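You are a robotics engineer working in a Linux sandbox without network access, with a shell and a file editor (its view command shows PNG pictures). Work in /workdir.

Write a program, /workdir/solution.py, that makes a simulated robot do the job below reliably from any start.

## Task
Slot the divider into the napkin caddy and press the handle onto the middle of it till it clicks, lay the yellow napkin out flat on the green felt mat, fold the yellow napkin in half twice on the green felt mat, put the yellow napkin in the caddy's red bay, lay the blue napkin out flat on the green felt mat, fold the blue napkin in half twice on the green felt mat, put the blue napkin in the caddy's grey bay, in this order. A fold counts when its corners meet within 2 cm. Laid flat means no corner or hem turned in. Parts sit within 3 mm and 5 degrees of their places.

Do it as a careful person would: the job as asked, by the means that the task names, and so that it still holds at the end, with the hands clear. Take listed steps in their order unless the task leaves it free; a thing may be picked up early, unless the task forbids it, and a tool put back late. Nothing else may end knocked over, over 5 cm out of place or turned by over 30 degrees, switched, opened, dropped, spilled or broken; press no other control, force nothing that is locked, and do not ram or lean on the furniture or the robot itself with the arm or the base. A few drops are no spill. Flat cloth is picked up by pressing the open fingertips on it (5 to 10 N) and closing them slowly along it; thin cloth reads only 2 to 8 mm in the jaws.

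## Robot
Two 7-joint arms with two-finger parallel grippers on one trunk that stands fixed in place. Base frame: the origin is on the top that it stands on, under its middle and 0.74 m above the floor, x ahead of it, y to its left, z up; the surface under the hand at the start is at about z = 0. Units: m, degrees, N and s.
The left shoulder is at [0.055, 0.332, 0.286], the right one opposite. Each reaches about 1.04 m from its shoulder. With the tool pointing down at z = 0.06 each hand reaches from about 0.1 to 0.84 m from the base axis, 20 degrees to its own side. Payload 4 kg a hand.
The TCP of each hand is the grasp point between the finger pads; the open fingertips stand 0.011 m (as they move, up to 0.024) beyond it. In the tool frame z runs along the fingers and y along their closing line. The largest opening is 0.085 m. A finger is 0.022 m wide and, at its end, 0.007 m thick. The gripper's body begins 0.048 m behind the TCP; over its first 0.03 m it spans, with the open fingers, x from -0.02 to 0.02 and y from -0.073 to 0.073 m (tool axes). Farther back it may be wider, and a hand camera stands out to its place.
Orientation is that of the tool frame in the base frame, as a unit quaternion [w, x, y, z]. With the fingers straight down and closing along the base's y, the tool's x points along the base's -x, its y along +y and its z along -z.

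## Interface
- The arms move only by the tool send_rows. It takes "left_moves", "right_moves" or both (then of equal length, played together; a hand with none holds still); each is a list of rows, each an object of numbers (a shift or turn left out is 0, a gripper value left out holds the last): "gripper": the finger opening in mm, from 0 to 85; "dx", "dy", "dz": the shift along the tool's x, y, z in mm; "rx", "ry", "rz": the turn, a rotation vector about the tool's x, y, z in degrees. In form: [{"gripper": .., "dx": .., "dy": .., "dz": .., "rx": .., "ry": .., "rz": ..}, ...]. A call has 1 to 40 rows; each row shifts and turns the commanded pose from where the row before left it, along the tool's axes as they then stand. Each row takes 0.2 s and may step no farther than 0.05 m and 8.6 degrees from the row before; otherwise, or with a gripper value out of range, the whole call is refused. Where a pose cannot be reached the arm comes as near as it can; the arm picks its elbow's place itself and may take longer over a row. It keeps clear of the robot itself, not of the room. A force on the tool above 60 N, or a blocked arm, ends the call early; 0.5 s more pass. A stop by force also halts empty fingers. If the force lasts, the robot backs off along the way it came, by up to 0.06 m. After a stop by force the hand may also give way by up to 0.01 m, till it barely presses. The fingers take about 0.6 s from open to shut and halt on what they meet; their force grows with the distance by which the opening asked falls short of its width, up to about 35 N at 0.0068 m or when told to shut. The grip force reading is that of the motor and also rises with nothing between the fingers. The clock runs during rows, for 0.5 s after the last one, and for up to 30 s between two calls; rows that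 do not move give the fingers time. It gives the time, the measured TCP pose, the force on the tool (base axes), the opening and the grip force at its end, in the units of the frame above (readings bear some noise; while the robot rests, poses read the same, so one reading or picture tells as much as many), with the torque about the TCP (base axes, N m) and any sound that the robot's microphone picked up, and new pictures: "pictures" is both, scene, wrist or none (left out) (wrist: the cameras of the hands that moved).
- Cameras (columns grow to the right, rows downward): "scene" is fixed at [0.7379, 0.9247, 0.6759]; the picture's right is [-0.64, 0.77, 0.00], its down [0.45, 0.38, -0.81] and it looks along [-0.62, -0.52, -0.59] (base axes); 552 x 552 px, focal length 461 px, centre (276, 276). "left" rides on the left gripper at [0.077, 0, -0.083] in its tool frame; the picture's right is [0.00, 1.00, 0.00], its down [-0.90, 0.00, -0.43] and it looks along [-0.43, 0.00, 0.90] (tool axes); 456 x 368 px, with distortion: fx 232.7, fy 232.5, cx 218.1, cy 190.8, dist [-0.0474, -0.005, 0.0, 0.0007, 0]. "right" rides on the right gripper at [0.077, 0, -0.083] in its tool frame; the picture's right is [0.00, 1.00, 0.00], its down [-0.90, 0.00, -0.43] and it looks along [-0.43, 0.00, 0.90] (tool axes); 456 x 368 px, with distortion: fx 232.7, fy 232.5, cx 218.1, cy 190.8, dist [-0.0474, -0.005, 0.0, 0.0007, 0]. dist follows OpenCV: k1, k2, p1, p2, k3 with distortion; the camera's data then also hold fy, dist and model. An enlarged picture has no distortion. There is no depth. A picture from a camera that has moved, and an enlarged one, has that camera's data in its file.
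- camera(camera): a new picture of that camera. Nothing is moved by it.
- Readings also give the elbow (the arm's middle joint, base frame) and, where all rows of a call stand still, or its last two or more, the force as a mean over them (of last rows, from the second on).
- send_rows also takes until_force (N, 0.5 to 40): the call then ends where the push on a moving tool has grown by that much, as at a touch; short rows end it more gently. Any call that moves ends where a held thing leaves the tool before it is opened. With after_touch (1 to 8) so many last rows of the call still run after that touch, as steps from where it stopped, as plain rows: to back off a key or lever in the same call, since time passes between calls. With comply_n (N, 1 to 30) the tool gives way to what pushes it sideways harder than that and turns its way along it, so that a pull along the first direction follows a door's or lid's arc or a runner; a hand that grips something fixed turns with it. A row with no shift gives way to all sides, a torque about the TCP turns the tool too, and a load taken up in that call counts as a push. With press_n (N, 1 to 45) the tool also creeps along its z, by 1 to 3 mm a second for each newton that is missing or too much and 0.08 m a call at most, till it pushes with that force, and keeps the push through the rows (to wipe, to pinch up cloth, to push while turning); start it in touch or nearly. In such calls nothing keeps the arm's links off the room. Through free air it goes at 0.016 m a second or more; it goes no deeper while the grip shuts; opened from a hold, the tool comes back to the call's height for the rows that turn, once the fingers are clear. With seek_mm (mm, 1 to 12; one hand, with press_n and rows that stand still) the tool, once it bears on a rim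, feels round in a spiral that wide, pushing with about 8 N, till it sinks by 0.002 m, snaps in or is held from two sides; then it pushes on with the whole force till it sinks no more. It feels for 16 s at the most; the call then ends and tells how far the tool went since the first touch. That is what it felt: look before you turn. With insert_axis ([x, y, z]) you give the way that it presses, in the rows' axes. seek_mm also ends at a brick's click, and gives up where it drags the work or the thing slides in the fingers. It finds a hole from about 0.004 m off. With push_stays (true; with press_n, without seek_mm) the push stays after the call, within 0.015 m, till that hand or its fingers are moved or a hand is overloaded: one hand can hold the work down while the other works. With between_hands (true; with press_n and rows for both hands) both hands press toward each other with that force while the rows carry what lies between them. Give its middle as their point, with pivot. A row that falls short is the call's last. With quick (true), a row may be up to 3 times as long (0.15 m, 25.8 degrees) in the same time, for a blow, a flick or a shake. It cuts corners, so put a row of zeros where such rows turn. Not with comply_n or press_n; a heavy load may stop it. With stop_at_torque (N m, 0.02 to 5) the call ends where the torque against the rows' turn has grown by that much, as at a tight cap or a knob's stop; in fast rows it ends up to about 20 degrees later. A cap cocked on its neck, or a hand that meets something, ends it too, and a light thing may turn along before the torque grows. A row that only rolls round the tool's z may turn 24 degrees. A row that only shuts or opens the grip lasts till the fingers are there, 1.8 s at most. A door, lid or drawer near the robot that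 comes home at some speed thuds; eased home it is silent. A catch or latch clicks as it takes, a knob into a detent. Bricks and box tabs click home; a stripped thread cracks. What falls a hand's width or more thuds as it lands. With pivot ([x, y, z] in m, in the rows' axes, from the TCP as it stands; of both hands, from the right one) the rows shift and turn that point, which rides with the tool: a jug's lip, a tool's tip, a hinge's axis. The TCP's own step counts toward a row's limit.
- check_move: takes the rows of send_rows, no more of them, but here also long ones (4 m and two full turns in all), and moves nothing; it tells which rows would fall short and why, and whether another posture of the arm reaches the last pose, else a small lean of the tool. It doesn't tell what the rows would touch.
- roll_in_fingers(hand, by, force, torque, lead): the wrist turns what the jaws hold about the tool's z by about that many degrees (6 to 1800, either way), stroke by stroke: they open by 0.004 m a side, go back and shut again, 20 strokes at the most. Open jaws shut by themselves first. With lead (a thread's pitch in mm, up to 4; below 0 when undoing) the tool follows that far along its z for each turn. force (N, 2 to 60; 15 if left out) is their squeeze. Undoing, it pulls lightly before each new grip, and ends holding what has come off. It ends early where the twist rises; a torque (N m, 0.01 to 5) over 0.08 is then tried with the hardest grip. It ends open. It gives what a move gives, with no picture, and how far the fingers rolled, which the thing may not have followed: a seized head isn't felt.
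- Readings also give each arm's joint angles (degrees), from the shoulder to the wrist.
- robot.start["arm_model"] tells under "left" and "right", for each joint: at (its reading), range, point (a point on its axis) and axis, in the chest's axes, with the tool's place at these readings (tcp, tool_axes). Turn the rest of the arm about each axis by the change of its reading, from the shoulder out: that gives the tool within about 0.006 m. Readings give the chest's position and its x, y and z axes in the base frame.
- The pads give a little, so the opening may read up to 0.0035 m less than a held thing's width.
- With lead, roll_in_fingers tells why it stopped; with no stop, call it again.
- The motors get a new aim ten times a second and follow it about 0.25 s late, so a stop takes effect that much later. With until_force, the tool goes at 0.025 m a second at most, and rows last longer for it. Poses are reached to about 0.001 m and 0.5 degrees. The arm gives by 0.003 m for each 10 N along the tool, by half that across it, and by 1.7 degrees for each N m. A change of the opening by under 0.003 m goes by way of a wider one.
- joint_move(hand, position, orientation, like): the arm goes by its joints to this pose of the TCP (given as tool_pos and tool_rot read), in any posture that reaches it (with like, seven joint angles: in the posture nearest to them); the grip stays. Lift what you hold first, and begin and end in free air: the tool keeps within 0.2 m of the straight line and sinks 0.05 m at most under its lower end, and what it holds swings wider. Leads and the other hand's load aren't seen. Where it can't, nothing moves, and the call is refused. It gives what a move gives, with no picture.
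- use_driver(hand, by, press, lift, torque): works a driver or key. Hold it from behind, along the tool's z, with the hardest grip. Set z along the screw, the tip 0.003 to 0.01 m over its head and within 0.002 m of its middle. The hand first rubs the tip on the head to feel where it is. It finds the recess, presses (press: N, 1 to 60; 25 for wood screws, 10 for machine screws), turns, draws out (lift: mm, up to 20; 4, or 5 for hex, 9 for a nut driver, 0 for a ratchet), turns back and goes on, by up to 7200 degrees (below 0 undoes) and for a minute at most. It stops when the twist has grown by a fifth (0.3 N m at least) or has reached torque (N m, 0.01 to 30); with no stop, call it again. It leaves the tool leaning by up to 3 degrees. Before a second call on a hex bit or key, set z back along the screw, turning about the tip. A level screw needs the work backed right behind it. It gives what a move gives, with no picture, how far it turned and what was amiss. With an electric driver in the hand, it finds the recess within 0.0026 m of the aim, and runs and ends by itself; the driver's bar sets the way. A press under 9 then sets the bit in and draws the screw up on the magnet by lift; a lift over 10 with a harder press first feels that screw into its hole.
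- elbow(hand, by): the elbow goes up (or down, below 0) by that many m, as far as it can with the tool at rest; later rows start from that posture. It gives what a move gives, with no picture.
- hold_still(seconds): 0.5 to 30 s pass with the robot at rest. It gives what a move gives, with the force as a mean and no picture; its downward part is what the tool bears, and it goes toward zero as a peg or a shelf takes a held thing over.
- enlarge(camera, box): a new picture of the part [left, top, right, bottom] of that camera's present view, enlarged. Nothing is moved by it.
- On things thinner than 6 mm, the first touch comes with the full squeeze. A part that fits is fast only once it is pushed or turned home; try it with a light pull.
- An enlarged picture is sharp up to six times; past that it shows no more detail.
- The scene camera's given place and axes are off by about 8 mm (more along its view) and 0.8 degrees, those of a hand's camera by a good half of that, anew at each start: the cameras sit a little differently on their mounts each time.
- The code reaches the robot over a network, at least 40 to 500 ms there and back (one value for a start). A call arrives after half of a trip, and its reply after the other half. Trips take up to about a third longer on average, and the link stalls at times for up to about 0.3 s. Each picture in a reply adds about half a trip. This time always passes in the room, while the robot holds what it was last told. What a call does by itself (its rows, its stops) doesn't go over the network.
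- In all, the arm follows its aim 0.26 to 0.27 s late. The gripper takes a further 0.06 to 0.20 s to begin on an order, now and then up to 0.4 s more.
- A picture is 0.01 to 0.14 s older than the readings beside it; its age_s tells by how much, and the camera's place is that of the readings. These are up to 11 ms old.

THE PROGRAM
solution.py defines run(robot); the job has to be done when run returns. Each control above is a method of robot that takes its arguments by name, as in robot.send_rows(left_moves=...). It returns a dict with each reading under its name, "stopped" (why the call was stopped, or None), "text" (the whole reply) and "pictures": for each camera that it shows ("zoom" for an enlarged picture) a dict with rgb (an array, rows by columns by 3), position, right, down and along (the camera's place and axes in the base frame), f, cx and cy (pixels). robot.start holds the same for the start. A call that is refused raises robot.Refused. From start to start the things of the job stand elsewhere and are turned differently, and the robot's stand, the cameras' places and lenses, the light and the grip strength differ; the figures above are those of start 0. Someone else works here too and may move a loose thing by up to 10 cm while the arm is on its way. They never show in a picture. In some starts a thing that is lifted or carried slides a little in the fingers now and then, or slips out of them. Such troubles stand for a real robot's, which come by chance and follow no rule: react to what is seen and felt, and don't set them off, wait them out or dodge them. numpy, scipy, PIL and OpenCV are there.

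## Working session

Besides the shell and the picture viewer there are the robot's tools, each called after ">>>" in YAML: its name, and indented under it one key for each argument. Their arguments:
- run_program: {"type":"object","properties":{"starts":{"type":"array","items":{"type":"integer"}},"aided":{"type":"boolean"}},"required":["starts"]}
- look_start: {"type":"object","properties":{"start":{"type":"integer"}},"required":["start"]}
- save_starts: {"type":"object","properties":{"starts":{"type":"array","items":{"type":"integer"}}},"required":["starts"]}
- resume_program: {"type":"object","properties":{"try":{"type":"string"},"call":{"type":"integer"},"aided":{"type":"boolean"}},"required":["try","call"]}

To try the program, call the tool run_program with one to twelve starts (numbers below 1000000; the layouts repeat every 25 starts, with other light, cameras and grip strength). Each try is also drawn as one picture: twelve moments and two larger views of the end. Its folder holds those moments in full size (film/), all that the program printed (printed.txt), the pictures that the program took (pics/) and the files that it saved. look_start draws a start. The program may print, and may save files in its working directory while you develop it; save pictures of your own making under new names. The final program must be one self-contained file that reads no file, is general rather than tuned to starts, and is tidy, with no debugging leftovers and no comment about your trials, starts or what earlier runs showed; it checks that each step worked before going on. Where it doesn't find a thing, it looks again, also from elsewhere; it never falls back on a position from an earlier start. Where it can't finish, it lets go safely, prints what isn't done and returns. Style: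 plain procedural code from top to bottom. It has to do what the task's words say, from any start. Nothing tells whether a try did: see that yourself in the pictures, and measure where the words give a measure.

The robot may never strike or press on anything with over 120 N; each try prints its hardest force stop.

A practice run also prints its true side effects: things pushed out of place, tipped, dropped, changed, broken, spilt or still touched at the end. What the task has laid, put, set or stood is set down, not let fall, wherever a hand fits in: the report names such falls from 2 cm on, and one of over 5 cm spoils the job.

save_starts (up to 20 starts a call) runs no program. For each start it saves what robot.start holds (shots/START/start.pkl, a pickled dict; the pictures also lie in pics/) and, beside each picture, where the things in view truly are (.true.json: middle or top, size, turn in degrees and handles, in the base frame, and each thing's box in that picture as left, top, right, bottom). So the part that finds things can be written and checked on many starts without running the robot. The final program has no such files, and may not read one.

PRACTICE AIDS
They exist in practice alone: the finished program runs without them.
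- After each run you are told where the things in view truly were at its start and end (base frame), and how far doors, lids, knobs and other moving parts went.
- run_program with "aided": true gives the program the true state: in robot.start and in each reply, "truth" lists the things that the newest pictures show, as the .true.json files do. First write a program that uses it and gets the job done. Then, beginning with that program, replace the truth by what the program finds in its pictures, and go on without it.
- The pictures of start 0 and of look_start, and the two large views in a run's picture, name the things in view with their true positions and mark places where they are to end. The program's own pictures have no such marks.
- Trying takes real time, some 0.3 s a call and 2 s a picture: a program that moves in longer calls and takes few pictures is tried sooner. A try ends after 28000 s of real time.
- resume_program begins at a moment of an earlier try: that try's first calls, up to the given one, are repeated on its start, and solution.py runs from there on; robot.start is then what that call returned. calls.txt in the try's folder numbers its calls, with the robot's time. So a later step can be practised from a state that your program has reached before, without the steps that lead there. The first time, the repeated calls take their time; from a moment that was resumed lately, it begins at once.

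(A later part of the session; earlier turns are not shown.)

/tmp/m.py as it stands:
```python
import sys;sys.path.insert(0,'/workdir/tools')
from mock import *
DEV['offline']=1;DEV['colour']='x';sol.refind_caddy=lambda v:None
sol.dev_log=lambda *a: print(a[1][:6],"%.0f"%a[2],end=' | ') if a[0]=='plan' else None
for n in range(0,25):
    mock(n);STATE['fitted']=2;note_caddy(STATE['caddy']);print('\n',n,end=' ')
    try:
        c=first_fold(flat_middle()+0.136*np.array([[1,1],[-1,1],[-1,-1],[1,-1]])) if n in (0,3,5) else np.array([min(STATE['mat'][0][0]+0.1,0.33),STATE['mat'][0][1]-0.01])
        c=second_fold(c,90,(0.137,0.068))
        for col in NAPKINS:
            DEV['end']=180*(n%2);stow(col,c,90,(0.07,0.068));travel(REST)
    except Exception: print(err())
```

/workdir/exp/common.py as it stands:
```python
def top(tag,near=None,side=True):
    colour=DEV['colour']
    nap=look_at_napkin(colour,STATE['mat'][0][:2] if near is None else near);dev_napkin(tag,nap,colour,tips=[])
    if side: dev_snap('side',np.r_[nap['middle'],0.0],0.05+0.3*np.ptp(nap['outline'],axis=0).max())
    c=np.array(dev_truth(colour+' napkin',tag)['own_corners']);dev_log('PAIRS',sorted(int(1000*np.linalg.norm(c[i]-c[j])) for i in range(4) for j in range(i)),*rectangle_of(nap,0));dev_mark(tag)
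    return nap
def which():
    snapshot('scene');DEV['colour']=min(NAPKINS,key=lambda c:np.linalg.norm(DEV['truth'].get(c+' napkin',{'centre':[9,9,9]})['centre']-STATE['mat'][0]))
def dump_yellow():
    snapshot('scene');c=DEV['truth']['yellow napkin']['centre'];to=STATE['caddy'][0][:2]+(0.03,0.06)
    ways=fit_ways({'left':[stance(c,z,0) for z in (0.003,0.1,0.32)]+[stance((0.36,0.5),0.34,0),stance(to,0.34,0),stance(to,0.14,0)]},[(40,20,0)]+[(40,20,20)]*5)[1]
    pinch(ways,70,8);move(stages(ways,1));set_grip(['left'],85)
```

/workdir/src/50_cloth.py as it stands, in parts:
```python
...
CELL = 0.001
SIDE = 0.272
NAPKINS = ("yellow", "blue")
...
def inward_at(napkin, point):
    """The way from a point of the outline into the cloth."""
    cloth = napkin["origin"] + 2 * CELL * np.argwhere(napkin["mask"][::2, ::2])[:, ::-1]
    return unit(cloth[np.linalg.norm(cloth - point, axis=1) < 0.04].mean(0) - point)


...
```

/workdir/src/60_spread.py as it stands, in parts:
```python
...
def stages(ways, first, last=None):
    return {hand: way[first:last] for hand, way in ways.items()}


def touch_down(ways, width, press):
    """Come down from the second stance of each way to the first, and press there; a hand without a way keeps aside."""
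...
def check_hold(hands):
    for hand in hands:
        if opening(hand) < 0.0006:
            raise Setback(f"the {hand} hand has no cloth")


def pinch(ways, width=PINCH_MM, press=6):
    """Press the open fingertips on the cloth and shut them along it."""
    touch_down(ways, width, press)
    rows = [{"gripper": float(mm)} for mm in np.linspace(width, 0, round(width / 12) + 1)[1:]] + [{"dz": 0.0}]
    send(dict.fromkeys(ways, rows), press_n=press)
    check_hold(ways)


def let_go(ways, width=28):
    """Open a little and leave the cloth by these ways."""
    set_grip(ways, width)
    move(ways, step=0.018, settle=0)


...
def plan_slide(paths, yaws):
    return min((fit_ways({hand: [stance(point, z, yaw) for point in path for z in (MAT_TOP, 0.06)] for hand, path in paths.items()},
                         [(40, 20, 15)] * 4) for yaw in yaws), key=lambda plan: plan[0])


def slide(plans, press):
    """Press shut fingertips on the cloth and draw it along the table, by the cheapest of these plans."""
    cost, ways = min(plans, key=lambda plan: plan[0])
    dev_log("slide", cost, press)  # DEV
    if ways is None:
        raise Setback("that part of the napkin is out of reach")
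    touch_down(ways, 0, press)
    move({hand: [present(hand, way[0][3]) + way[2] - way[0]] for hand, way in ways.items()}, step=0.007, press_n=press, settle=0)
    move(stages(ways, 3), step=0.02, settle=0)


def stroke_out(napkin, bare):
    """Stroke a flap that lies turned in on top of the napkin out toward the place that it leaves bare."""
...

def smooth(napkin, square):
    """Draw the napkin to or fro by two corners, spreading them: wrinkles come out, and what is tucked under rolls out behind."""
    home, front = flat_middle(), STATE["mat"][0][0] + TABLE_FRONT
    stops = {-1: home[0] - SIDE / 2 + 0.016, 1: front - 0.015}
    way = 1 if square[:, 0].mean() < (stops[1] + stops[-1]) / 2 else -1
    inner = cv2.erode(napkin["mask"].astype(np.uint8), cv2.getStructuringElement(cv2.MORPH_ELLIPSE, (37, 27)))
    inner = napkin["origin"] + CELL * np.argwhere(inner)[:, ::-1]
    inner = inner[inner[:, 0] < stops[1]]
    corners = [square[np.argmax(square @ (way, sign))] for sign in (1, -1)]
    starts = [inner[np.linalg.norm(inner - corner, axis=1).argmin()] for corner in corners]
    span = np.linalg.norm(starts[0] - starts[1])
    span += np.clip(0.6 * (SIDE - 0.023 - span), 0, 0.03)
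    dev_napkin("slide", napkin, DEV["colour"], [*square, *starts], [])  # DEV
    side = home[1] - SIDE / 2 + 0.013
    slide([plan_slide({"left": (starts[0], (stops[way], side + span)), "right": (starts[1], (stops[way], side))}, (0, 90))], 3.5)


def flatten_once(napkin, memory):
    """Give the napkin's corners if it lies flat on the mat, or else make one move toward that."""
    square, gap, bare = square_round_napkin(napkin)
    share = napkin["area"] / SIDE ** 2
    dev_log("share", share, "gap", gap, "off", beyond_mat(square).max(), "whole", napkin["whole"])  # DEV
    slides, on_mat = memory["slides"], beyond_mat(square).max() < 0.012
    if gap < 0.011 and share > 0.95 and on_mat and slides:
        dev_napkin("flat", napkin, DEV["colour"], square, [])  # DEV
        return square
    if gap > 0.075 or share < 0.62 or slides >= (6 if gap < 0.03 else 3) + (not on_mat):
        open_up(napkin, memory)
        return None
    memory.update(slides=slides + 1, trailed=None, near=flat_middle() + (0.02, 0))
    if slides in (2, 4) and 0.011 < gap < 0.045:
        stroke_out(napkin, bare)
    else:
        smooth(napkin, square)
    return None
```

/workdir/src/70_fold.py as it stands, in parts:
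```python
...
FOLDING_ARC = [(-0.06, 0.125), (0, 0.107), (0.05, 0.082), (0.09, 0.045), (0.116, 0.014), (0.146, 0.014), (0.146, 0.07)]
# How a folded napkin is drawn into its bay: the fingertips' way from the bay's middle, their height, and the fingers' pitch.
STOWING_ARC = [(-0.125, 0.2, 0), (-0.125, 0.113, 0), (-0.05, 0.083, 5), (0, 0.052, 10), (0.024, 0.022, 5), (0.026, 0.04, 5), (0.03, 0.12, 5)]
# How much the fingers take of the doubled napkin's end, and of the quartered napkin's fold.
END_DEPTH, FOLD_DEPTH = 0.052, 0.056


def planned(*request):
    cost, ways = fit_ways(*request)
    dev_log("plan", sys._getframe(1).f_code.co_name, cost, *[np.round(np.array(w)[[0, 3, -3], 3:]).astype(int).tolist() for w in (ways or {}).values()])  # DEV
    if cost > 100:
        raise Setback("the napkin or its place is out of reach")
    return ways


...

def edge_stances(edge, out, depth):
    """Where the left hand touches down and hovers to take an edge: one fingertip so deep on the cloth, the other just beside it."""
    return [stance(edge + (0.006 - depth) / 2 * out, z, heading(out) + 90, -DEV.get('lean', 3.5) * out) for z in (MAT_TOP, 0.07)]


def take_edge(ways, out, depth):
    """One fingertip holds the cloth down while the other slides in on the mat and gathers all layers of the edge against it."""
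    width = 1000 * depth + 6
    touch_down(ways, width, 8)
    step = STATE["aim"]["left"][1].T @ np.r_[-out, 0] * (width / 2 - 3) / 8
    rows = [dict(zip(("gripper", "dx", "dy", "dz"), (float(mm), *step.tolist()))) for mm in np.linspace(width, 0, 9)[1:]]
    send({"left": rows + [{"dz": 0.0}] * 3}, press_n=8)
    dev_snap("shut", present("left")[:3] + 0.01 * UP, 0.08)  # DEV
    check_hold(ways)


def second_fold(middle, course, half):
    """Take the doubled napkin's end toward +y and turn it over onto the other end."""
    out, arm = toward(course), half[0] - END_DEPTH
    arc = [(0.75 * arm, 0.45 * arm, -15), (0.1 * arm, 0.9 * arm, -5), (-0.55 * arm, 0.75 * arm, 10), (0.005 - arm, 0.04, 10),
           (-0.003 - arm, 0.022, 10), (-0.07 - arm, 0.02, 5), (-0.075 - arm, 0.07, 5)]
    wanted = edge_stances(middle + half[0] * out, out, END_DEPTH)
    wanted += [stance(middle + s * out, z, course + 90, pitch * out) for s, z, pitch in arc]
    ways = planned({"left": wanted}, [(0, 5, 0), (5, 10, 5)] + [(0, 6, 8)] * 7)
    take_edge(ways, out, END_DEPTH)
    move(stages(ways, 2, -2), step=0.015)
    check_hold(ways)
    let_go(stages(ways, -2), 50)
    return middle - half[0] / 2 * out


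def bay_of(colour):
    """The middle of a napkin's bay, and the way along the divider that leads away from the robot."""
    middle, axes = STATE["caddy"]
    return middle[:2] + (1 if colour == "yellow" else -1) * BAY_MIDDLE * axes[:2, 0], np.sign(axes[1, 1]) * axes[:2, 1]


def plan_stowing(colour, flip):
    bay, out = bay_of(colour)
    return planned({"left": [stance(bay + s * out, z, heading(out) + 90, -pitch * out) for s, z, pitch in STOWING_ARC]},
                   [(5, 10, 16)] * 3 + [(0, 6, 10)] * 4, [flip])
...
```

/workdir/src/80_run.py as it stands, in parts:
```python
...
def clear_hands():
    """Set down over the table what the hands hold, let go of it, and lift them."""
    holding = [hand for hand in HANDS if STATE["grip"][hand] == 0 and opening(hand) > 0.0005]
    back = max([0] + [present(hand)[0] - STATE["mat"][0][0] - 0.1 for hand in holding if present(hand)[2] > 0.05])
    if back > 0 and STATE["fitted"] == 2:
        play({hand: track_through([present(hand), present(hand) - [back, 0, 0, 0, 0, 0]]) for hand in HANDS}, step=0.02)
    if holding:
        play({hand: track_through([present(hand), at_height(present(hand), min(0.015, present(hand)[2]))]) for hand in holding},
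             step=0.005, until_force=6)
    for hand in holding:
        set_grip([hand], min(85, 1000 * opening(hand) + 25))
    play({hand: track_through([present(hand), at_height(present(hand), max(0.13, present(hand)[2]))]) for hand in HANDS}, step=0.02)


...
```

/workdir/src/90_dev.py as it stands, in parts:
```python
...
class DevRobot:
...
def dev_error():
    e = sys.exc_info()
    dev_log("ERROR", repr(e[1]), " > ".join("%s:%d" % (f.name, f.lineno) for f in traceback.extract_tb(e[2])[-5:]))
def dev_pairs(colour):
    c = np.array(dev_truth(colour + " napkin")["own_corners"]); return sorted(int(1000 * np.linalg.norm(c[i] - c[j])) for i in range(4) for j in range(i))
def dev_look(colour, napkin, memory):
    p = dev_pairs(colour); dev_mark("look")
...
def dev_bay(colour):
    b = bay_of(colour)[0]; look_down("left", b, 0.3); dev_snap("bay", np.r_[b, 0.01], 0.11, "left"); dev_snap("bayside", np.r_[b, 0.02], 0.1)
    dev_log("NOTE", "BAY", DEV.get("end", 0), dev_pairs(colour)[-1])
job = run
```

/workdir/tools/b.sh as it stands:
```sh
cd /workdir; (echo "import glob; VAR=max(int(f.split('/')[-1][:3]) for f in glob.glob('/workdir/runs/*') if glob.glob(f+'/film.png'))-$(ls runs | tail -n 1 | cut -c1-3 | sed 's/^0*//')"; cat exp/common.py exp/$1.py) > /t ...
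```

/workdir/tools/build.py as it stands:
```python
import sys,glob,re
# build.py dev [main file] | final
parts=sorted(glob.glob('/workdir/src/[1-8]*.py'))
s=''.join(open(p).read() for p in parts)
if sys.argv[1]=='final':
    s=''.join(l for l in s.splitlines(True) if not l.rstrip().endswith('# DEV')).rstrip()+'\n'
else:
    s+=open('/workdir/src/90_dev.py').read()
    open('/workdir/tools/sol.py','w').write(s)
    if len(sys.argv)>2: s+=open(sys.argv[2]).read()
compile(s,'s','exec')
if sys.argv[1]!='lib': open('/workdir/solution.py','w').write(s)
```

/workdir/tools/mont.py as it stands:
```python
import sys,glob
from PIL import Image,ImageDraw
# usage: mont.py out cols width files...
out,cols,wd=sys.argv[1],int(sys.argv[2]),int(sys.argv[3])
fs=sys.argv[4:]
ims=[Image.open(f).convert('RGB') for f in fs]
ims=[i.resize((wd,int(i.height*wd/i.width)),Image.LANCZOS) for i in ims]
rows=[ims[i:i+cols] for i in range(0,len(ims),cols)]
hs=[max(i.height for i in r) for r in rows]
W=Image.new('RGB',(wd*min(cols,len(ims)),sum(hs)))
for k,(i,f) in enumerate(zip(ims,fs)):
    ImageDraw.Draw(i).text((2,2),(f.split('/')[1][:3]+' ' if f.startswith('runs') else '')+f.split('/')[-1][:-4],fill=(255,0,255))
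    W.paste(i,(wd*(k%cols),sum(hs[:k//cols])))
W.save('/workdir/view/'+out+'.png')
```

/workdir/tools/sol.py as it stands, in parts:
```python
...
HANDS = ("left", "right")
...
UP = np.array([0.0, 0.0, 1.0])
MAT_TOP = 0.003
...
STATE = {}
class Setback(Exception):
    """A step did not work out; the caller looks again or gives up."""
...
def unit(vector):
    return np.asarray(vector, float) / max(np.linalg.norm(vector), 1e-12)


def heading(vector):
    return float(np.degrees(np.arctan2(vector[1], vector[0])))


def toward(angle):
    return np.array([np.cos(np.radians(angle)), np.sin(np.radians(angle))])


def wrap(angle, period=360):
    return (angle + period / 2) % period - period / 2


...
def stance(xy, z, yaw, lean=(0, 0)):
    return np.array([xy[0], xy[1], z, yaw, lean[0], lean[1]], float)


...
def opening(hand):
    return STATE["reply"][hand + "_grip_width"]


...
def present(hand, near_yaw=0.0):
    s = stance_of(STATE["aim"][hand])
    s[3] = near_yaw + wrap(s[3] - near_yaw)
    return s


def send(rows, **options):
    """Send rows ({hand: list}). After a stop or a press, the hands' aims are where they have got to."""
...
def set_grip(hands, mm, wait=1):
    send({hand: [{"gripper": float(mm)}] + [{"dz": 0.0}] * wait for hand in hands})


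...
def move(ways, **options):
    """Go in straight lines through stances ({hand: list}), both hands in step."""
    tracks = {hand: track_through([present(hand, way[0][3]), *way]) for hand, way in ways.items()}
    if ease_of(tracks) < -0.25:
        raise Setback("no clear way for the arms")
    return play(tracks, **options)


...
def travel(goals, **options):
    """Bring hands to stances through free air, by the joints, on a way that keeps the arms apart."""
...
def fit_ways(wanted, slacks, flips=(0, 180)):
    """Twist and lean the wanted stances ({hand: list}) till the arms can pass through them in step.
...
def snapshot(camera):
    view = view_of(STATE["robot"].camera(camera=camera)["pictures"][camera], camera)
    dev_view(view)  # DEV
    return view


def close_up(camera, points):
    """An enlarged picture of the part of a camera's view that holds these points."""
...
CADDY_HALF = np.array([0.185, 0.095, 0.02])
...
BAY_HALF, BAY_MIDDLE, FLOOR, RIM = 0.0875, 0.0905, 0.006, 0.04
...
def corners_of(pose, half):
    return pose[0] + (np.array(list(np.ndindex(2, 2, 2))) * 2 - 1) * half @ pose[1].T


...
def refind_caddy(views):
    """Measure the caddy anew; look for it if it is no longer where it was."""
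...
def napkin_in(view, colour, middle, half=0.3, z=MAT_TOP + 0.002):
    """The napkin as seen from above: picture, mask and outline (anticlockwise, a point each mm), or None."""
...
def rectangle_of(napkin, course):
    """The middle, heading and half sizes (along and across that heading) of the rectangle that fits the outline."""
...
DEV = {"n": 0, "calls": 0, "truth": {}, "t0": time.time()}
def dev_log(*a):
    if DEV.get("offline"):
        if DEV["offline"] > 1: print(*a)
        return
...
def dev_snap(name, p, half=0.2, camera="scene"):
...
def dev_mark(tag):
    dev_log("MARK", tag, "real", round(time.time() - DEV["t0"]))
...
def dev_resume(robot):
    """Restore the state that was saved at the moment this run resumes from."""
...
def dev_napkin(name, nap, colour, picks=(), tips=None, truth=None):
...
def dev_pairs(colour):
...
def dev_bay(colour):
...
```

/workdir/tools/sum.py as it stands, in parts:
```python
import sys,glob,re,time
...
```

```bash
cd /workdir && python3 - <<'E'
import re
p='src/70_fold.py';s=open(p).read()
s=s.replace('''# How a folded napkin is drawn into its bay: the fingertips' way from the bay's middle, their height, and the fingers' pitch.
STOWING_ARC = [(-0.125, 0.2, 0), (-0.125, 0.113, 0), (-0.05, 0.083, 5), (0, 0.052, 10), (0.024, 0.022, 5), (0.026, 0.04, 5), (0.03, 0.12, 5)]
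# How much the fingers take of the doubled napkin's end, and of the quartered napkin's fold.
END_DEPTH, FOLD_DEPTH = 0.052, 0.056
''','''# How a folded napkin is drawn into its bay and left: the fingertips' way from the bay's middle, and their height.
STOWING_ARC = [(-0.125, 0.2), (-0.125, 0.113), (-0.05, 0.083), (-0.006, 0.052), (0.017, 0.022), (0.04, 0.022), (0.04, 0.09)]
# How much the fingers take of the end of the doubled and of the quartered napkin.
HALF_DEPTH, QUARTER_DEPTH = 0.052, 0.056
''')
i=s.index('def edge_stances')
s=s[:i]+'''def edge_stances(edge, out, depth):
    """Where the left hand touches down and hovers to take an edge: one fingertip so deep on the cloth, the other just beside it."""
    return [stance(edge + (0.006 - depth) / 2 * out, z, heading(out) + 90, -3.4 * out) for z in (MAT_TOP, 0.07)]


def take_edge(ways, out, depth, press, tilt):
    """One fingertip holds the cloth down while the other slides in on the mat and gathers all layers of the edge against it.

    The hand tilts on the way, so that the sliding fingertip stays the lower one.
    """
    width = 1000 * depth + 6
    touch_down(ways, width, press)
    send({"left": [{"dz": 0.0}] * 2}, press_n=press)
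    inward = STATE["aim"]["left"][1].T @ np.r_[-out, 0]
    step = np.r_[inward * (width / 2 - 3), -tilt * np.sign(inward[1])] / 8
    rows = [dict(zip(("gripper", "dx", "dy", "dz", "rx"), (float(mm), *step.tolist()))) for mm in np.linspace(width, 0, 9)[1:]]
    send({"left": rows[:4] + [{"dz": 0.0}] * 2 + rows[4:] + [{"dz": 0.0}] * 3}, press_n=press)
    dev_snap("shut", present("left")[:3] + 0.01 * UP, 0.08)  # DEV
    check_hold(ways)


def second_fold(middle, course, half):
    """Take the doubled napkin's end toward +y and turn it over onto the other end."""
    out, arm = toward(course), half[0] - HALF_DEPTH
    arc = [(0.75 * arm, 0.45 * arm, -15), (0.1 * arm, 0.9 * arm, -5), (-0.55 * arm, 0.75 * arm, 10), (0.005 - arm, 0.04, 10),
           (-0.003 - arm, 0.022, 10), (-0.025 - arm, 0.017, 0), (-0.085 - arm, 0.013, -6), (-0.09 - arm, 0.07, 0)]
    wanted = edge_stances(middle + half[0] * out, out, HALF_DEPTH)
    wanted += [stance(middle + s * out, z, heading(out) + 90, pitch * out) for s, z, pitch in arc]
    ways = planned({"left": wanted}, [(0, 5, 0), (5, 10, 5)] + [(0, 6, 8)] * 5 + [(0, 5, 0)] * 2 + [(0, 6, 8)])
    take_edge(ways, out, HALF_DEPTH, 8, 0)
    move(stages(ways, 2, -3), step=0.015)
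    check_hold(ways)
    let_go(stages(ways, -3), 50)
    return middle - half[0] / 2 * out


def bay_of(colour):
    """The middle of a napkin's bay, and the way along the divider that leads away from the robot."""
    middle, axes = STATE["caddy"]
    return middle[:2] + (1 if colour == "yellow" else -1) * BAY_MIDDLE * axes[:2, 0], np.sign(axes[1, 1]) * axes[:2, 1]


def plan_stowing(colour, flip):
    bay, out = bay_of(colour)
    return planned({"left": [stance(bay + s * out, z, heading(out) - 90) for s, z in STOWING_ARC]},
                   [(5, 10, 16)] * 3 + [(0, 6, 10)] * 4, [flip])


def stow(colour, middle, course, half):
    """Lift the folded napkin by its open end, draw it in over the caddy's rim and lay it on the bay's floor."""
    out = -toward(course)
    edge, yaw = middle + half[0] * out, heading(out) + 90
    lifting = [stance(edge - s * out, z, yaw) for s, z in ((0.062, 0.05), (0.1, 0.11), (0.1, 0.2))]
    ways = planned({"left": edge_stances(edge, out, QUARTER_DEPTH) + lifting}, [(0, 5, 0), (5, 10, 5), (5, 10, 8)] + [(10, 10, 10)] * 2)
    flip = 180 * round(wrap(ways["left"][0][3] - yaw) / 180)
    take_edge(ways, out, QUARTER_DEPTH, 12, 4.7)
    move(stages(ways, 2), step=0.02)
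    check_hold(ways)
    dev_snap("hang", present("left")[:3] - 0.07 * UP, 0.13); dev_log("NOTE", "H", dev_pairs(colour)[-1]); dev_mark("hang")  # DEV
    travel({"left": plan_stowing(colour, flip)["left"][0]}, step=0.025, settle=4)
    check_hold(ways)
    refind_caddy([close_up("scene", corners_of(STATE["caddy"], CADDY_HALF + 0.03)), snapshot("left")])
    ways = plan_stowing(colour, flip)
    move(stages(ways, 0, -2), step=0.015)
    dev_snap("in", np.r_[bay_of(colour)[0], 0.02], 0.11)  # DEV
    check_hold(ways)
    let_go(stages(ways, -2), 50)
    dev_snap("out", np.r_[bay_of(colour)[0], 0.02], 0.11); dev_log("NOTE", "IN", dev_pairs(colour)[-1]); dev_mark("in")  # DEV
    bay, out = bay_of(colour)
    smoothing = [stance(bay + s * out, z, heading(out) - 90, 12 * out) for s, z in ((0, 0.07), (0, 0.015), (0.062, 0.015), (0.06, 0.12))]
    ways = planned({"left": smoothing}, [(0, 6, 6)] * 4, [flip])
    move(stages(ways, 0, 1), step=0.015, grip=0)
    move(stages(ways, 1), step=0.012, settle=0)
'''
open(p,'w').write(s)
p='src/60_spread.py';s=open(p).read()
s=s.replace('''    return min((fit_ways({hand: [stance(point, z, yaw) for point in path for z in (MAT_TOP, 0.06)] for hand, path in paths.items()},
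                         [(40, 20, 15)] * 4) for yaw in yaws), key=lambda plan: plan[0])''','''    stops = ((0, 0.06), (0, MAT_TOP), (1, MAT_TOP), (1, 0.06))
    return min((fit_ways({hand: [stance(path[i], z, yaw) for i, z in stops] for hand, path in paths.items()}, [(40, 20, 15)] * 4)
                for yaw in yaws), key=lambda plan: plan[0])''')
s=s.replace('''    touch_down(ways, 0, press)
    move({hand: [present(hand, way[0][3]) + way[2] - way[0]]''','''    touch_down({hand: way[1::-1] for hand, way in ways.items()}, 0, press)
    move({hand: [present(hand, way[1][3]) + way[2] - way[1]]''')
s=s.replace('''def smooth(napkin, square):''','''def lift_corner(napkin, bare):
    """Lift the cloth beside a part that is tucked under, so that this swings out, and lay it down with that part trailing."""
    crease = napkin["outline"][np.linalg.norm(napkin["outline"] - bare, axis=1).argmin()]
    inward = inward_at(napkin, crease)
    wanted = [stance(crease + s * inward, z, heading(inward)) for s, z in (
        (0.03, MAT_TOP), (0.04, 0.07), (0.035, 0.05), (0.06, 0.012), (0.065, 0.07))]
    cost, ways = min((fit_ways({hand: wanted}, [(20, 20, 0)] + [(20, 20, 15)] * 4) for hand in HANDS), key=lambda plan: plan[0])
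    dev_log("NOTE", "lift"); dev_napkin("lift", napkin, DEV["colour"], [crease, wanted[0]], [])  # DEV
    if ways is None:
        raise Setback("that part of the napkin is out of reach")
    pinch(ways)
    move(stages(ways, 1, 2), step=0.02)
    dev_snap("lifted", np.r_[crease, 0.03], 0.08)  # DEV
    move(stages(ways, 2, -1), step=0.012)
    let_go(stages(ways, -1))


def smooth(napkin, square):''')
s=s.replace("if gap < 0.011 and share > 0.95","if gap < 0.009 and share > 0.93")
s=s.replace('''    if slides in (2, 4) and 0.011 < gap < 0.045:
        stroke_out(napkin, bare)
''','''    if slides == 2 and 0.009 < gap < 0.045:
        stroke_out(napkin, bare)
    elif slides == 4 and 0.009 < gap < 0.03:
        lift_corner(napkin, bare)
''')
open(p,'w').write(s)
p='src/50_cloth.py';s=open(p).read();s=s.replace("SIDE = 0.272","SIDE = 0.275");open(p,'w').write(s)
p='src/80_run.py';s=open(p).read()
s=s.replace('''if STATE["grip"][hand] == 0 and opening(hand) > 0.0005]''','''if STATE["grip"][hand] == 0 and opening(hand) > 0.0005]''')
s=s.replace('''    for hand in holding:
        set_grip([hand], min(85, 1000 * opening(hand) + 25))
''','''    for hand in HANDS:
        if STATE["grip"][hand] == 0:
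            set_grip([hand], min(85, 1000 * opening(hand) + 25))
''')
open(p,'w').write(s)
E
sed -i "s/DEV\['end'\]=180\*(n%2);//" /tmp/m.py; cat tools/mock.py | head -40; python3 tools/build.py lib; time python3 /tmp/m.py
```

```text
from off import *
import sol
class Mock:
    Refused=KeyError
    def __init__(s):
        s.r=dict(STATE['reply']);s.pose={h:STATE['aim'][h] for h in HANDS};STATE['robot']=s;STATE['reply']=s.send_rows(left_moves=[{}])
    def send_rows(s,**k):
        r=dict(s.r);r['stopped']=None
        for h in HANDS:
            p,m=s.pose[h];assert len(k.get(h+'_moves',[]))<=40
            for row in k.get(h+'_moves',[]):
                d=np.array([row.get(a,0) for a in ('dx','dy','dz')])/1e3;w=np.array([row.get(a,0) for a in ('rx','ry','rz')])
                assert k.get('quick') or (np.linalg.norm(d)<=0.05 and np.linalg.norm(w)<=8.6),row
                p=p+m@d;m=m@Rotation.from_rotvec(w,degrees=True).as_matrix()
                if 'gripper' in row: assert 0<=row['gripper']<=85;r[h+'_grip_width']=max(row['gripper']/1e3,0.0025)
            s.pose[h]=p,m;r[h+'_tool_pos']=list(p);r[h+'_tool_rot']=list(np.roll(Rotation.from_matrix(m).as_quat(),1))
            r[h+'_contact_force']=r[h+'_mean force']=np.array([0,0,k.get('press_n',0)]);r[h+'_elbow']=solve_arm(h,p[None],m[None])[1][0]
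        r['t']+=0.5+0.2*max(len(k.get(h+'_moves',[])) for h in HANDS);s.r=r;return r
def mock(n):
    T=load(n);Mock()
    sol.snapshot=sol.close_up=sol.dev_snap=sol.dev_mark=sol.dev_tips=lambda *a,**k:None
    return T
def err():
    e=sys.exc_info();return repr(e[1])+' '+">".join("%s:%d"%(f.name,f.lineno) for f in traceback.extract_tb(e[2])[-4:])

 0 first_ 1 | second 1 | stow 1 | TypeError("'NoneType' object is not subscriptable") <module>:11>stow:1526>dev_pairs:1719

 1 second 1 | stow 1 | TypeError("'NoneType' object is not subscriptable") <module>:11>stow:1526>dev_pairs:1719

 2 second 1 | stow 1 | TypeError("'NoneType' object is not subscriptable") <module>:11>stow:1526>dev_pairs:1719

 3 first_ 1 | second 1 | stow 1 | TypeError("'NoneType' object is not subscriptable") <module>:11>stow:1526>dev_pairs:1719

 4 second 1 | stow 1 | TypeError("'NoneType' object is not subscriptable") <module>:11>stow:1526>dev_pairs:1719

 5 first_ 4 | second 4 | stow 3 | TypeError("'NoneType' object is not subscriptable") <module>:11>stow:1526>dev_pairs:1719

 6 second 1 | stow 1 | TypeError("'NoneType' object is not subscriptable") <module>:11>stow:1526>dev_pairs:1719

 7 second 1 | stow 1 | TypeError("'NoneType' object is not subscriptable") <module>:11>stow:1526>dev_pairs:1719

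 8 second 1 | stow 1 | TypeError("'NoneType' object is not subscriptable") <module>:11>stow:1526>dev_pairs:1719

 9 second 5 | stow 4 | TypeError("'NoneType' object is not subscriptable") <module>:11>stow:1526>dev_pairs:1719

 10 second 5 | stow 4 | TypeError("'NoneType' object is not subscriptable") <module>:11>stow:1526>dev_pairs:1719

 11 second 5 | stow 4 | TypeError("'NoneType' object is not subscriptable") <module>:11>stow:1526>dev_pairs:1719

 12 second 5 | stow 4 | TypeError("'NoneType' object is not subscriptable") <module>:11>stow:1526>dev_pairs:1719

 13 second 1 | stow 1 | TypeError("'NoneType' object is not subscriptable") <module>:11>stow:1526>dev_pairs:1719

 14 second 1 | stow 1 | TypeError("'NoneType' object is not subscriptable") <module>:11>stow:1526>dev_pairs:1719

 15 second 1 | stow 1 | TypeError("'NoneType' object is not subscriptable") <module>:11>stow:1526>dev_pairs:1719

 16 second 5 | stow 4 | TypeError("'NoneType' object is not subscriptable") <module>:11>stow:1526>dev_pairs:1719

 17 second 1 | stow 1 | TypeError("'NoneType' object is not subscriptable") <module>:11>stow:1526>dev_pairs:1719

 18 second 1 | stow 1 | TypeError("'NoneType' object is not subscriptable") <module>:11>stow:1526>dev_pairs:1719

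 19 second 5 | stow 4 | TypeError("'NoneType' object is not subscriptable") <module>:11>stow:1526>dev_pairs:1719

 20 second 1 | stow 1 | TypeError("'NoneType' object is not subscriptable") <module>:11>stow:1526>dev_pairs:1719

 21 second 1 | stow 1 | TypeError("'NoneType' object is not subscriptable") <module>:11>stow:1526>dev_pairs:1719

 22 second 5 | stow 4 | TypeError("'NoneType' object is not subscriptable") <module>:11>stow:1526>dev_pairs:1719

 23 second 5 | stow 4 | TypeError("'NoneType' object is not subscriptable") <module>:11>stow:1526>dev_pairs:1719

 24 second 5 | stow 4 | TypeError("'NoneType' object is not subscriptable") <module>:11>stow:1526>dev_pairs:1719
real	0m8.718s
user	0m8.413s
sys	0m0.150s
```

```bash
cd /workdir && python3 - <<'E'
p='src/90_dev.py';s=open(p).read()
s=s.replace('''def dev_pairs(colour):
''','''def dev_pairs(colour):
    if colour + " napkin" not in DEV["truth"]: return [0] * 6
''')
s=s.replace('"BAY", DEV.get("end", 0), ','"BAY", ')
open(p,'w').write(s)
E
python3 tools/build.py lib; sed -i 's/range(0,25)/range(0,25,1)/' /tmp/m.py; python3 /tmp/m.py | sed 's/plan_s/p/g; s/stow/s/g; s/ | /|/g'
cat > exp/all.py <<'E'
def run(robot):
    robot=DevRobot(robot);DEV['until']=1400
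    try: job(robot)
    except Exception: dev_error()
E
bash tools/b.sh go
```

```text
 0 first_ 1|second 1|s 1|p 3|p 3|s 4|s 1|p 0|p 0|s 0|
 1 second 1|s 1|p 3|p 3|s 4|s 1|p 1|p 1|s 1|
 2 second 1|s 1|p 0|p 0|s 0|s 1|p 2|p 2|s 3|
 3 first_ 1|second 1|s 1|p 0|p 0|s 0|s 1|p 1|p 1|s 1|
 4 second 1|s 1|p 0|p 0|s 0|s 1|p 2|p 2|s 3|
 5 first_ 4|second 4|s 3|p 0|p 0|s 0|s 3|p 1|p 1|s 1|
 6 second 1|s 1|p 0|p 0|s 0|s 1|p 1|p 1|s 2|
 7 second 1|s 1|p 0|p 0|s 0|s 1|p 1|p 1|s 2|
 8 second 1|s 1|p 0|p 0|s 0|s 1|p 1|p 1|s 2|
 9 second 5|s 4|p 0|p 0|s 0|s 4|p 1|p 1|s 1|
 10 second 5|s 4|p 1|p 1|s 1|s 4|p 1|p 1|s 2|
 11 second 5|s 4|p 0|p 0|s 0|s 4|p 1|p 1|s 2|
 12 second 5|s 4|p 1|p 1|s 2|s 4|p 0|p 0|s 0|
 13 second 1|s 1|p 0|p 0|s 0|s 1|p 1|p 1|s 3|
 14 second 1|s 1|p 0|p 0|s 0|s 1|p 1|p 1|s 2|
 15 second 1|s 1|p 0|p 0|s 0|s 1|p 1|p 1|s 2|
 16 second 5|s 4|p 0|p 0|s 0|s 4|p 1|p 1|s 1|
 17 second 1|s 1|p 0|p 0|s 0|s 1|p 1|p 1|s 2|
 18 second 1|s 1|p 0|p 0|s 0|s 1|p 1|p 1|s 1|
 19 second 5|s 4|p 0|p 0|s 0|s 4|p 1|p 1|s 1|
 20 second 1|s 1|p 0|p 0|s 0|s 1|p 1|p 1|s 2|
 21 second 1|s 1|p 0|p 0|s 0|s 1|p 1|p 1|s 1|
 22 second 5|s 4|p 0|p 0|s 0|s 4|p 1|p 1|s 1|
 23 second 5|s 4|p 0|p 0|s 0|s 4|p 1|p 1|s 1|
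 24 second 5|s 4|p 0|p 0|s 0|s 4|p 1|p 1|s 1|21:35:15
```

>>> resume_program:
  try: "056_start408"
  call: 156
  aided: true

```text
start 408: the program ran to its end; ended at 402 s after 25 calls; force stops 0; side effects: none; picture: runs/062_start408/film.png
truly, at the start (base frame, m): napkin caddy middle [0.253, 0.674, 0.02], turned 91.0 degrees; caddy divider middle [0.168, 0.672, 0.044], turned 91.0 degrees; caddy handle middle [0.343, 0.676, 0.017], turned 101.0 degrees; yellow napkin middle [0.348, 0.108, 0.014], its own corners [[0.34, 0.005, 0.001], [0.413, 0.085, 0.001], [0.273, 0.205, 0.011], [0.293, 0.067, 0.001]], 35% lying open; green felt mat top [0.25, 0.375, 0.003], turned 90.0 degrees; caddy's red bay top [0.344, 0.676, 0.006], turned 91.0 degrees; blue napkin middle [0.126, 0.089, 0.016], its own corners [[0.138, 0.056, 0.001], [0.039, 0.107, 0.007], [0.041, 0.185, 0.016], [0.238, 0.124, 0.001]], 38% lying open; caddy's grey bay top [0.162, 0.672, 0.006], turned 91.0 degrees; teal sock middle [0.27, -0.11, 0.004], its own corners (two of the hem, then the upper outer ends) [[0.413, -0.142, 0.005], [0.276, -0.044, 0.005], [0.119, -0.122, 0.006], [0.147, -0.172, 0.007]], the middle of its top edge [0.299, -0.114, 0.001], 100% lying open; teal sock middle [0.27, -0.215, 0.004], its own corners (two of the hem, then the upper outer ends) [[0.413, -0.247, 0.005], [0.276, -0.149, 0.005], [0.119, -0.227, 0.006], [0.147, -0.277, 0.007]], the middle of its top edge [0.299, -0.219, 0.001], 100% lying open
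truly, at the end (base frame, m): napkin caddy middle [0.253, 0.674, 0.02], turned 91.0 degrees; caddy divider middle [0.253, 0.675, 0.041], turned 91.0 degrees; caddy handle middle [0.253, 0.675, 0.077], turned -89.0 degrees; yellow napkin middle [0.341, 0.652, 0.018], its own corners [[0.26, 0.575, 0.041], [0.278, 0.736, 0.012], [0.28, 0.722, 0.008], [0.281, 0.702, 0.015]], 30% lying open; green felt mat top [0.25, 0.375, 0.003], turned 90.0 degrees; caddy's red bay top [0.343, 0.676, 0.006], turned 91.0 degrees; blue napkin middle [0.126, 0.089, 0.016], its own corners [[0.138, 0.056, 0.001], [0.039, 0.107, 0.007], [0.041, 0.185, 0.016], [0.24, 0.128, 0.001]], 38% lying open; caddy's grey bay top [0.162, 0.672, 0.006], turned 91.0 degrees; teal sock middle [0.27, -0.11, 0.004], its own corners (two of the hem, then the upper outer ends) [[0.413, -0.142, 0.005], [0.276, -0.044, 0.005], [0.119, -0.122, 0.006], [0.147, -0.172, 0.007]], the middle of its top edge [0.299, -0.114, 0.001], 100% lying open; teal sock middle [0.27, -0.215, 0.004], its own corners (two of the hem, then the upper outer ends) [[0.413, -0.247, 0.005], [0.276, -0.149, 0.005], [0.119, -0.227, 0.006], [0.147, -0.277, 0.007]], the middle of its top edge [0.299, -0.219, 0.001], 100% lying open
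```

```bash
cd /workdir && python3 tools/sum.py; cat tools/multi.sh; r=$(ls -d runs/* | tail -1); ls $r/d; grep TRUTH $r/log.txt | cut -c1-220; python3 tools/mont.py a 4 330 $r/d/*.png
```

```text
21:39:28
408 {F2@159 20} {rect 2 141 136 g4} {H 196} <hang 167 378s> {IN 168} <in 175 392s> {BAY 164} <stowed 181 402s>
# multi.sh N cols width [log regex] : last N runs
cd /workdir; date +%T; F=""; for R in $(ls -d runs/* | tail -n $1); do echo "== $R"; sed 's/yellow napkin //;s/blue napkin //' $R/log.txt | grep -E "${4:-PAIRS|ERROR|VAR}" | cut -c1-190; F="$F $(ls $R/d/*.png | grep -E "${5:-.}")"; done; python3 tools/mont.py a $2 $3 $F
159_fold2.png
165_shut.png
167_hang.png
172_in.png
175_out.png
180_bay.png
181_bayside.png
[159 363s] TRUTH  yellow napkin [[0.261, 0.229, 0.004], [0.268, 0.239, 0.009], [0.268, 0.233, 0.023], [0.261, 0.236, 0.007]] 0.26 0.028 [0.327, 0.294, 0.008]
[167 378s] TRUTH  yellow napkin [[0.305, 0.226, 0.055], [0.279, 0.31, 0.231], [0.279, 0.312, 0.224], [0.279, 0.299, 0.195]] 0.14 0.231 [0.33, 0.325, 0.136]
[175 392s] TRUTH  yellow napkin [[0.288, 0.567, 0.008], [0.278, 0.735, 0.013], [0.28, 0.721, 0.008], [0.28, 0.694, 0.013]] 0.32 0.052 [0.343, 0.644, 0.02]
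[181 402s] TRUTH  yellow napkin [[0.26, 0.575, 0.041], [0.278, 0.736, 0.012], [0.28, 0.722, 0.008], [0.281, 0.702, 0.015]] 0.3 0.057 [0.341, 0.652, 0.018]
```

View /workdir/view/a.png

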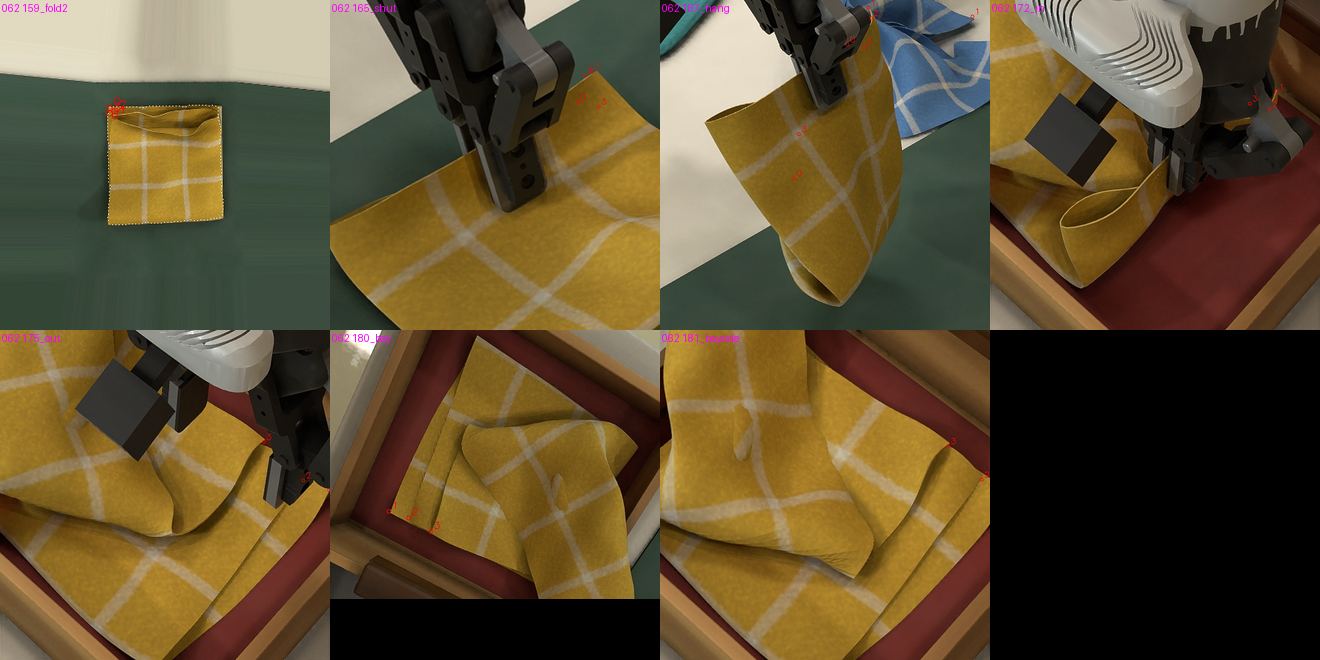

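```bash
cd /workdir && cat > exp/s3.py <<'E'
def stow3(nap,depth=0.045,press=8,flipped=False,colour='yellow',tilt=0):
    middle,course,half=rectangle_of(nap,90);apex=middle+half[0]*toward(course)+half[1]*toward(course-90);out=unit(apex-middle)
    apex=nap['outline'][np.argmax(nap['outline']@out)];yaw=heading(out)+90
    ways={'left':edge_stances(apex,out,depth)+[stance(apex-s*out,z,yaw) for s,z in ((depth+0.006,0.05),(0.1,0.13),(0.15,0.19),(0.15,0.25))]}
    ways=planned(ways,[(0,5,0),(5,10,5),(5,10,8)]+[(10,10,10)]*3);flip=180*round(wrap(ways['left'][0][3]-yaw)/180)+180*flipped
    take_edge(ways,out,depth,press,tilt);dev_log('W',opening('left'));dev_pairs('yellow')
    move(stages(ways,2),step=0.02);dev_snap('hang',present('left')[:3]-0.07*UP,0.12);dev_log('NOTE','H',dev_pairs('yellow')[-1],opening('left'))
    bay,along=bay_of(colour);o=unit(along+unit(STATE['caddy'][0][:2]-bay));L=0.195-depth
    arc=[(-0.17,0.25),(-0.17,L+0.012),(-0.08,L-0.015),(0,0.085),(L-0.0975,0.025),(0.072,0.025),(0.06,0.12)]
    ways=planned({'left':[stance(bay+s*o,z,heading(o)+90) for s,z in arc]},[(5,10,16)]*3+[(0,10,10)]*4,[flip])
    travel({'left':ways['left'][0]},step=0.025);dev_snap('hang',present('left')[:3]-0.07*UP,0.12);dev_log('NOTE','H',dev_pairs('yellow')[-1])
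    move(stages(ways,1,3),step=0.015);dev_snap('drag',np.r_[bay-0.07*o,0.06],0.14)
    move(stages(ways,3,-2),step=0.015);dev_pairs('yellow');let_go(stages(ways,-2),44);dev_bay(colour)
def run(robot):
    robot=DevRobot(robot);dev_resume(robot);DEV['colour']='yellow'
    v=[dict(depth=0.04),dict(depth=0.058)][VAR];dev_log('VAR',v)
    try: stow3(napkin_in(snapshot('left'),'yellow',(0.33,0.3)),**v)
    except Exception: dev_error()
E
bash tools/b.sh s3
```

```text
21:40:42
```

>>> resume_program:
  try: "056_start408"
  call: 156
  aided: true

```text
start 408: the program ran to its end; ended at 397 s after 20 calls; force stops 0; side effects: none; picture: runs/063_start408/film.png
truly, at the start (base frame, m): napkin caddy middle [0.253, 0.674, 0.02], turned 91.0 degrees; caddy divider middle [0.168, 0.672, 0.044], turned 91.0 degrees; caddy handle middle [0.343, 0.676, 0.017], turned 101.0 degrees; yellow napkin middle [0.348, 0.108, 0.014], its own corners [[0.34, 0.005, 0.001], [0.413, 0.085, 0.001], [0.273, 0.205, 0.011], [0.293, 0.067, 0.001]], 35% lying open; green felt mat top [0.25, 0.375, 0.003], turned 90.0 degrees; caddy's red bay top [0.344, 0.676, 0.006], turned 91.0 degrees; blue napkin middle [0.126, 0.089, 0.016], its own corners [[0.138, 0.056, 0.001], [0.039, 0.107, 0.007], [0.041, 0.185, 0.016], [0.238, 0.124, 0.001]], 38% lying open; caddy's grey bay top [0.162, 0.672, 0.006], turned 91.0 degrees; teal sock middle [0.27, -0.11, 0.004], its own corners (two of the hem, then the upper outer ends) [[0.413, -0.142, 0.005], [0.276, -0.044, 0.005], [0.119, -0.122, 0.006], [0.147, -0.172, 0.007]], the middle of its top edge [0.299, -0.114, 0.001], 100% lying open; teal sock middle [0.27, -0.215, 0.004], its own corners (two of the hem, then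 the upper outer ends) [[0.413, -0.247, 0.005], [0.276, -0.149, 0.005], [0.119, -0.227, 0.006], [0.147, -0.277, 0.007]], the middle of its top edge [0.299, -0.219, 0.001], 100% lying open
truly, at the end (base frame, m): napkin caddy middle [0.253, 0.674, 0.02], turned 91.0 degrees; caddy divider middle [0.253, 0.675, 0.041], turned 91.0 degrees; caddy handle middle [0.253, 0.675, 0.077], turned -89.0 degrees; yellow napkin middle [0.346, 0.666, 0.015], its own corners [[0.357, 0.609, 0.045], [0.409, 0.635, 0.009], [0.425, 0.674, 0.05], [0.406, 0.593, 0.029]], 31% lying open; green felt mat top [0.25, 0.375, 0.003], turned 90.0 degrees; caddy's red bay top [0.343, 0.676, 0.006], turned 91.0 degrees; blue napkin middle [0.126, 0.089, 0.016], its own corners [[0.138, 0.056, 0.001], [0.039, 0.107, 0.007], [0.041, 0.185, 0.016], [0.24, 0.128, 0.001]], 38% lying open; caddy's grey bay top [0.162, 0.672, 0.006], turned 91.0 degrees; teal sock middle [0.27, -0.11, 0.004], its own corners (two of the hem, then the upper outer ends) [[0.413, -0.142, 0.005], [0.276, -0.044, 0.005], [0.119, -0.122, 0.006], [0.147, -0.172, 0.007]], the middle of its top edge [0.299, -0.114, 0.001], 100% lying open; teal sock middle [0.27, -0.215, 0.004], its own corners (two of the hem, then the upper outer ends) [[0.413, -0.247, 0.005], [0.276, -0.149, 0.005], [0.119, -0.227, 0.006], [0.147, -0.277, 0.007]], the middle of its top edge [0.299, -0.219, 0.001], 100% lying open
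```

>>> resume_program:
  try: "056_start408"
  call: 156
  aided: true

```text
start 408: the program ran to its end; ended at 398 s after 21 calls; force stops 0; side effects: none; picture: runs/064_start408/film.png
truly, at the start (base frame, m): napkin caddy middle [0.253, 0.674, 0.02], turned 91.0 degrees; caddy divider middle [0.168, 0.672, 0.044], turned 91.0 degrees; caddy handle middle [0.343, 0.676, 0.017], turned 101.0 degrees; yellow napkin middle [0.348, 0.108, 0.014], its own corners [[0.34, 0.005, 0.001], [0.413, 0.085, 0.001], [0.273, 0.205, 0.011], [0.293, 0.067, 0.001]], 35% lying open; green felt mat top [0.25, 0.375, 0.003], turned 90.0 degrees; caddy's red bay top [0.344, 0.676, 0.006], turned 91.0 degrees; blue napkin middle [0.126, 0.089, 0.016], its own corners [[0.138, 0.056, 0.001], [0.039, 0.107, 0.007], [0.041, 0.185, 0.016], [0.238, 0.124, 0.001]], 38% lying open; caddy's grey bay top [0.162, 0.672, 0.006], turned 91.0 degrees; teal sock middle [0.27, -0.11, 0.004], its own corners (two of the hem, then the upper outer ends) [[0.413, -0.142, 0.005], [0.276, -0.044, 0.005], [0.119, -0.122, 0.006], [0.147, -0.172, 0.007]], the middle of its top edge [0.299, -0.114, 0.001], 100% lying open; teal sock middle [0.27, -0.215, 0.004], its own corners (two of the hem, then the upper outer ends) [[0.413, -0.247, 0.005], [0.276, -0.149, 0.005], [0.119, -0.227, 0.006], [0.147, -0.277, 0.007]], the middle of its top edge [0.299, -0.219, 0.001], 100% lying open
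truly, at the end (base frame, m): napkin caddy middle [0.253, 0.674, 0.02], turned 91.0 degrees; caddy divider middle [0.253, 0.675, 0.041], turned 91.0 degrees; caddy handle middle [0.253, 0.675, 0.077], turned -89.0 degrees; yellow napkin middle [0.344, 0.662, 0.014], its own corners [[0.366, 0.59, 0.048], [0.401, 0.624, 0.01], [0.431, 0.634, 0.019], [0.379, 0.594, 0.046]], 28% lying open; green felt mat top [0.25, 0.375, 0.003], turned 90.0 degrees; caddy's red bay top [0.343, 0.676, 0.006], turned 91.0 degrees; blue napkin middle [0.126, 0.089, 0.016], its own corners [[0.138, 0.056, 0.001], [0.039, 0.107, 0.007], [0.041, 0.185, 0.016], [0.24, 0.128, 0.001]], 38% lying open; caddy's grey bay top [0.162, 0.672, 0.006], turned 91.0 degrees; teal sock middle [0.27, -0.11, 0.004], its own corners (two of the hem, then the upper outer ends) [[0.413, -0.142, 0.005], [0.276, -0.044, 0.005], [0.119, -0.122, 0.006], [0.147, -0.172, 0.007]], the middle of its top edge [0.299, -0.114, 0.001], 100% lying open; teal sock middle [0.27, -0.215, 0.004], its own corners (two of the hem, then the upper outer ends) [[0.413, -0.247, 0.005], [0.276, -0.149, 0.005], [0.119, -0.227, 0.006], [0.147, -0.277, 0.007]], the middle of its top edge [0.299, -0.219, 0.001], 100% lying open
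```

```bash
cd /workdir && bash tools/multi.sh 2 6 270 'NOTE|ERROR|VAR|TRUTH|plan'
```

```text
21:48:50
== runs/063_start408
[156 361s] VAR {'depth': 0.04}
[157 361s] plan stow3 4.0179 [[314, -2, -2], [314, 0, 0], [314, 0, 0]]
[163 372s] TRUTH  [[0.261, 0.229, 0.004], [0.269, 0.244, 0.007], [0.269, 0.233, 0.021], [0.261, 0.237, 0.009]] 0.23 0.039 [0.327, 0.294, 0.009]
[165 376s] TRUTH  [[0.238, 0.296, 0.09], [0.268, 0.258, 0.116], [0.313, 0.237, 0.089], [0.265, 0.271, 0.072]] 0.13 0.262 [0.277, 0.26, 0.174]
[165 376s] NOTE H 95 0.002
[165 376s] plan stow3 1.4724 [[46, 0, 0], [46, 0, 0], [46, -3, -3]]
[167 381s] TRUTH  [[0.423, 0.507, 0.083], [0.464, 0.561, 0.114], [0.491, 0.603, 0.095], [0.443, 0.546, 0.068]] 0.15 0.261 [0.463, 0.555, 0.172]
[167 381s] NOTE H 118
[170 390s] TRUTH  [[0.357, 0.609, 0.045], [0.409, 0.636, 0.009], [0.425, 0.674, 0.051], [0.406, 0.593, 0.029]] 0.28 0.051 [0.347, 0.664, 0.016]
[176 396s] TRUTH  [[0.357, 0.609, 0.045], [0.409, 0.635, 0.009], [0.425, 0.674, 0.05], [0.406, 0.593, 0.029]] 0.31 0.05 [0.346, 0.666, 0.015]
[176 396s] NOTE BAY 94
== runs/064_start408
[156 361s] VAR {'depth': 0.058}
[157 361s] plan stow3 4.0485 [[314, -2, -2], [314, 0, 0], [314, 0, 0]]
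[164 373s] TRUTH  [[0.261, 0.229, 0.004], [0.266, 0.241, 0.007], [0.269, 0.232, 0.022], [0.26, 0.236, 0.008]] 0.23 0.031 [0.324, 0.292, 0.008]
[166 378s] TRUTH  [[0.268, 0.296, 0.095], [0.264, 0.255, 0.126], [0.275, 0.226, 0.111], [0.258, 0.294, 0.097]] 0.12 0.272 [0.276, 0.263, 0.19]
[166 378s] NOTE H 72 0.002
[166 378s] plan stow3 1.4047 [[46, 0, 0], [46, 0, 0], [46, -3, -3]]
[168 382s] TRUTH  [[0.437, 0.539, 0.09], [0.476, 0.554, 0.12], [0.5, 0.57, 0.105], [0.441, 0.537, 0.087]] 0.12 0.272 [0.462, 0.554, 0.185]
[168 382s] NOTE H 71
[171 391s] TRUTH  [[0.367, 0.59, 0.048], [0.404, 0.621, 0.01], [0.431, 0.635, 0.019], [0.38, 0.594, 0.046]] 0.26 0.048 [0.346, 0.661, 0.014]
[177 397s] TRUTH  [[0.366, 0.59, 0.048], [0.401, 0.624, 0.01], [0.431, 0.634, 0.019], [0.379, 0.594, 0.046]] 0.28 0.048 [0.344, 0.662, 0.014]
[177 397s] NOTE BAY 83
```

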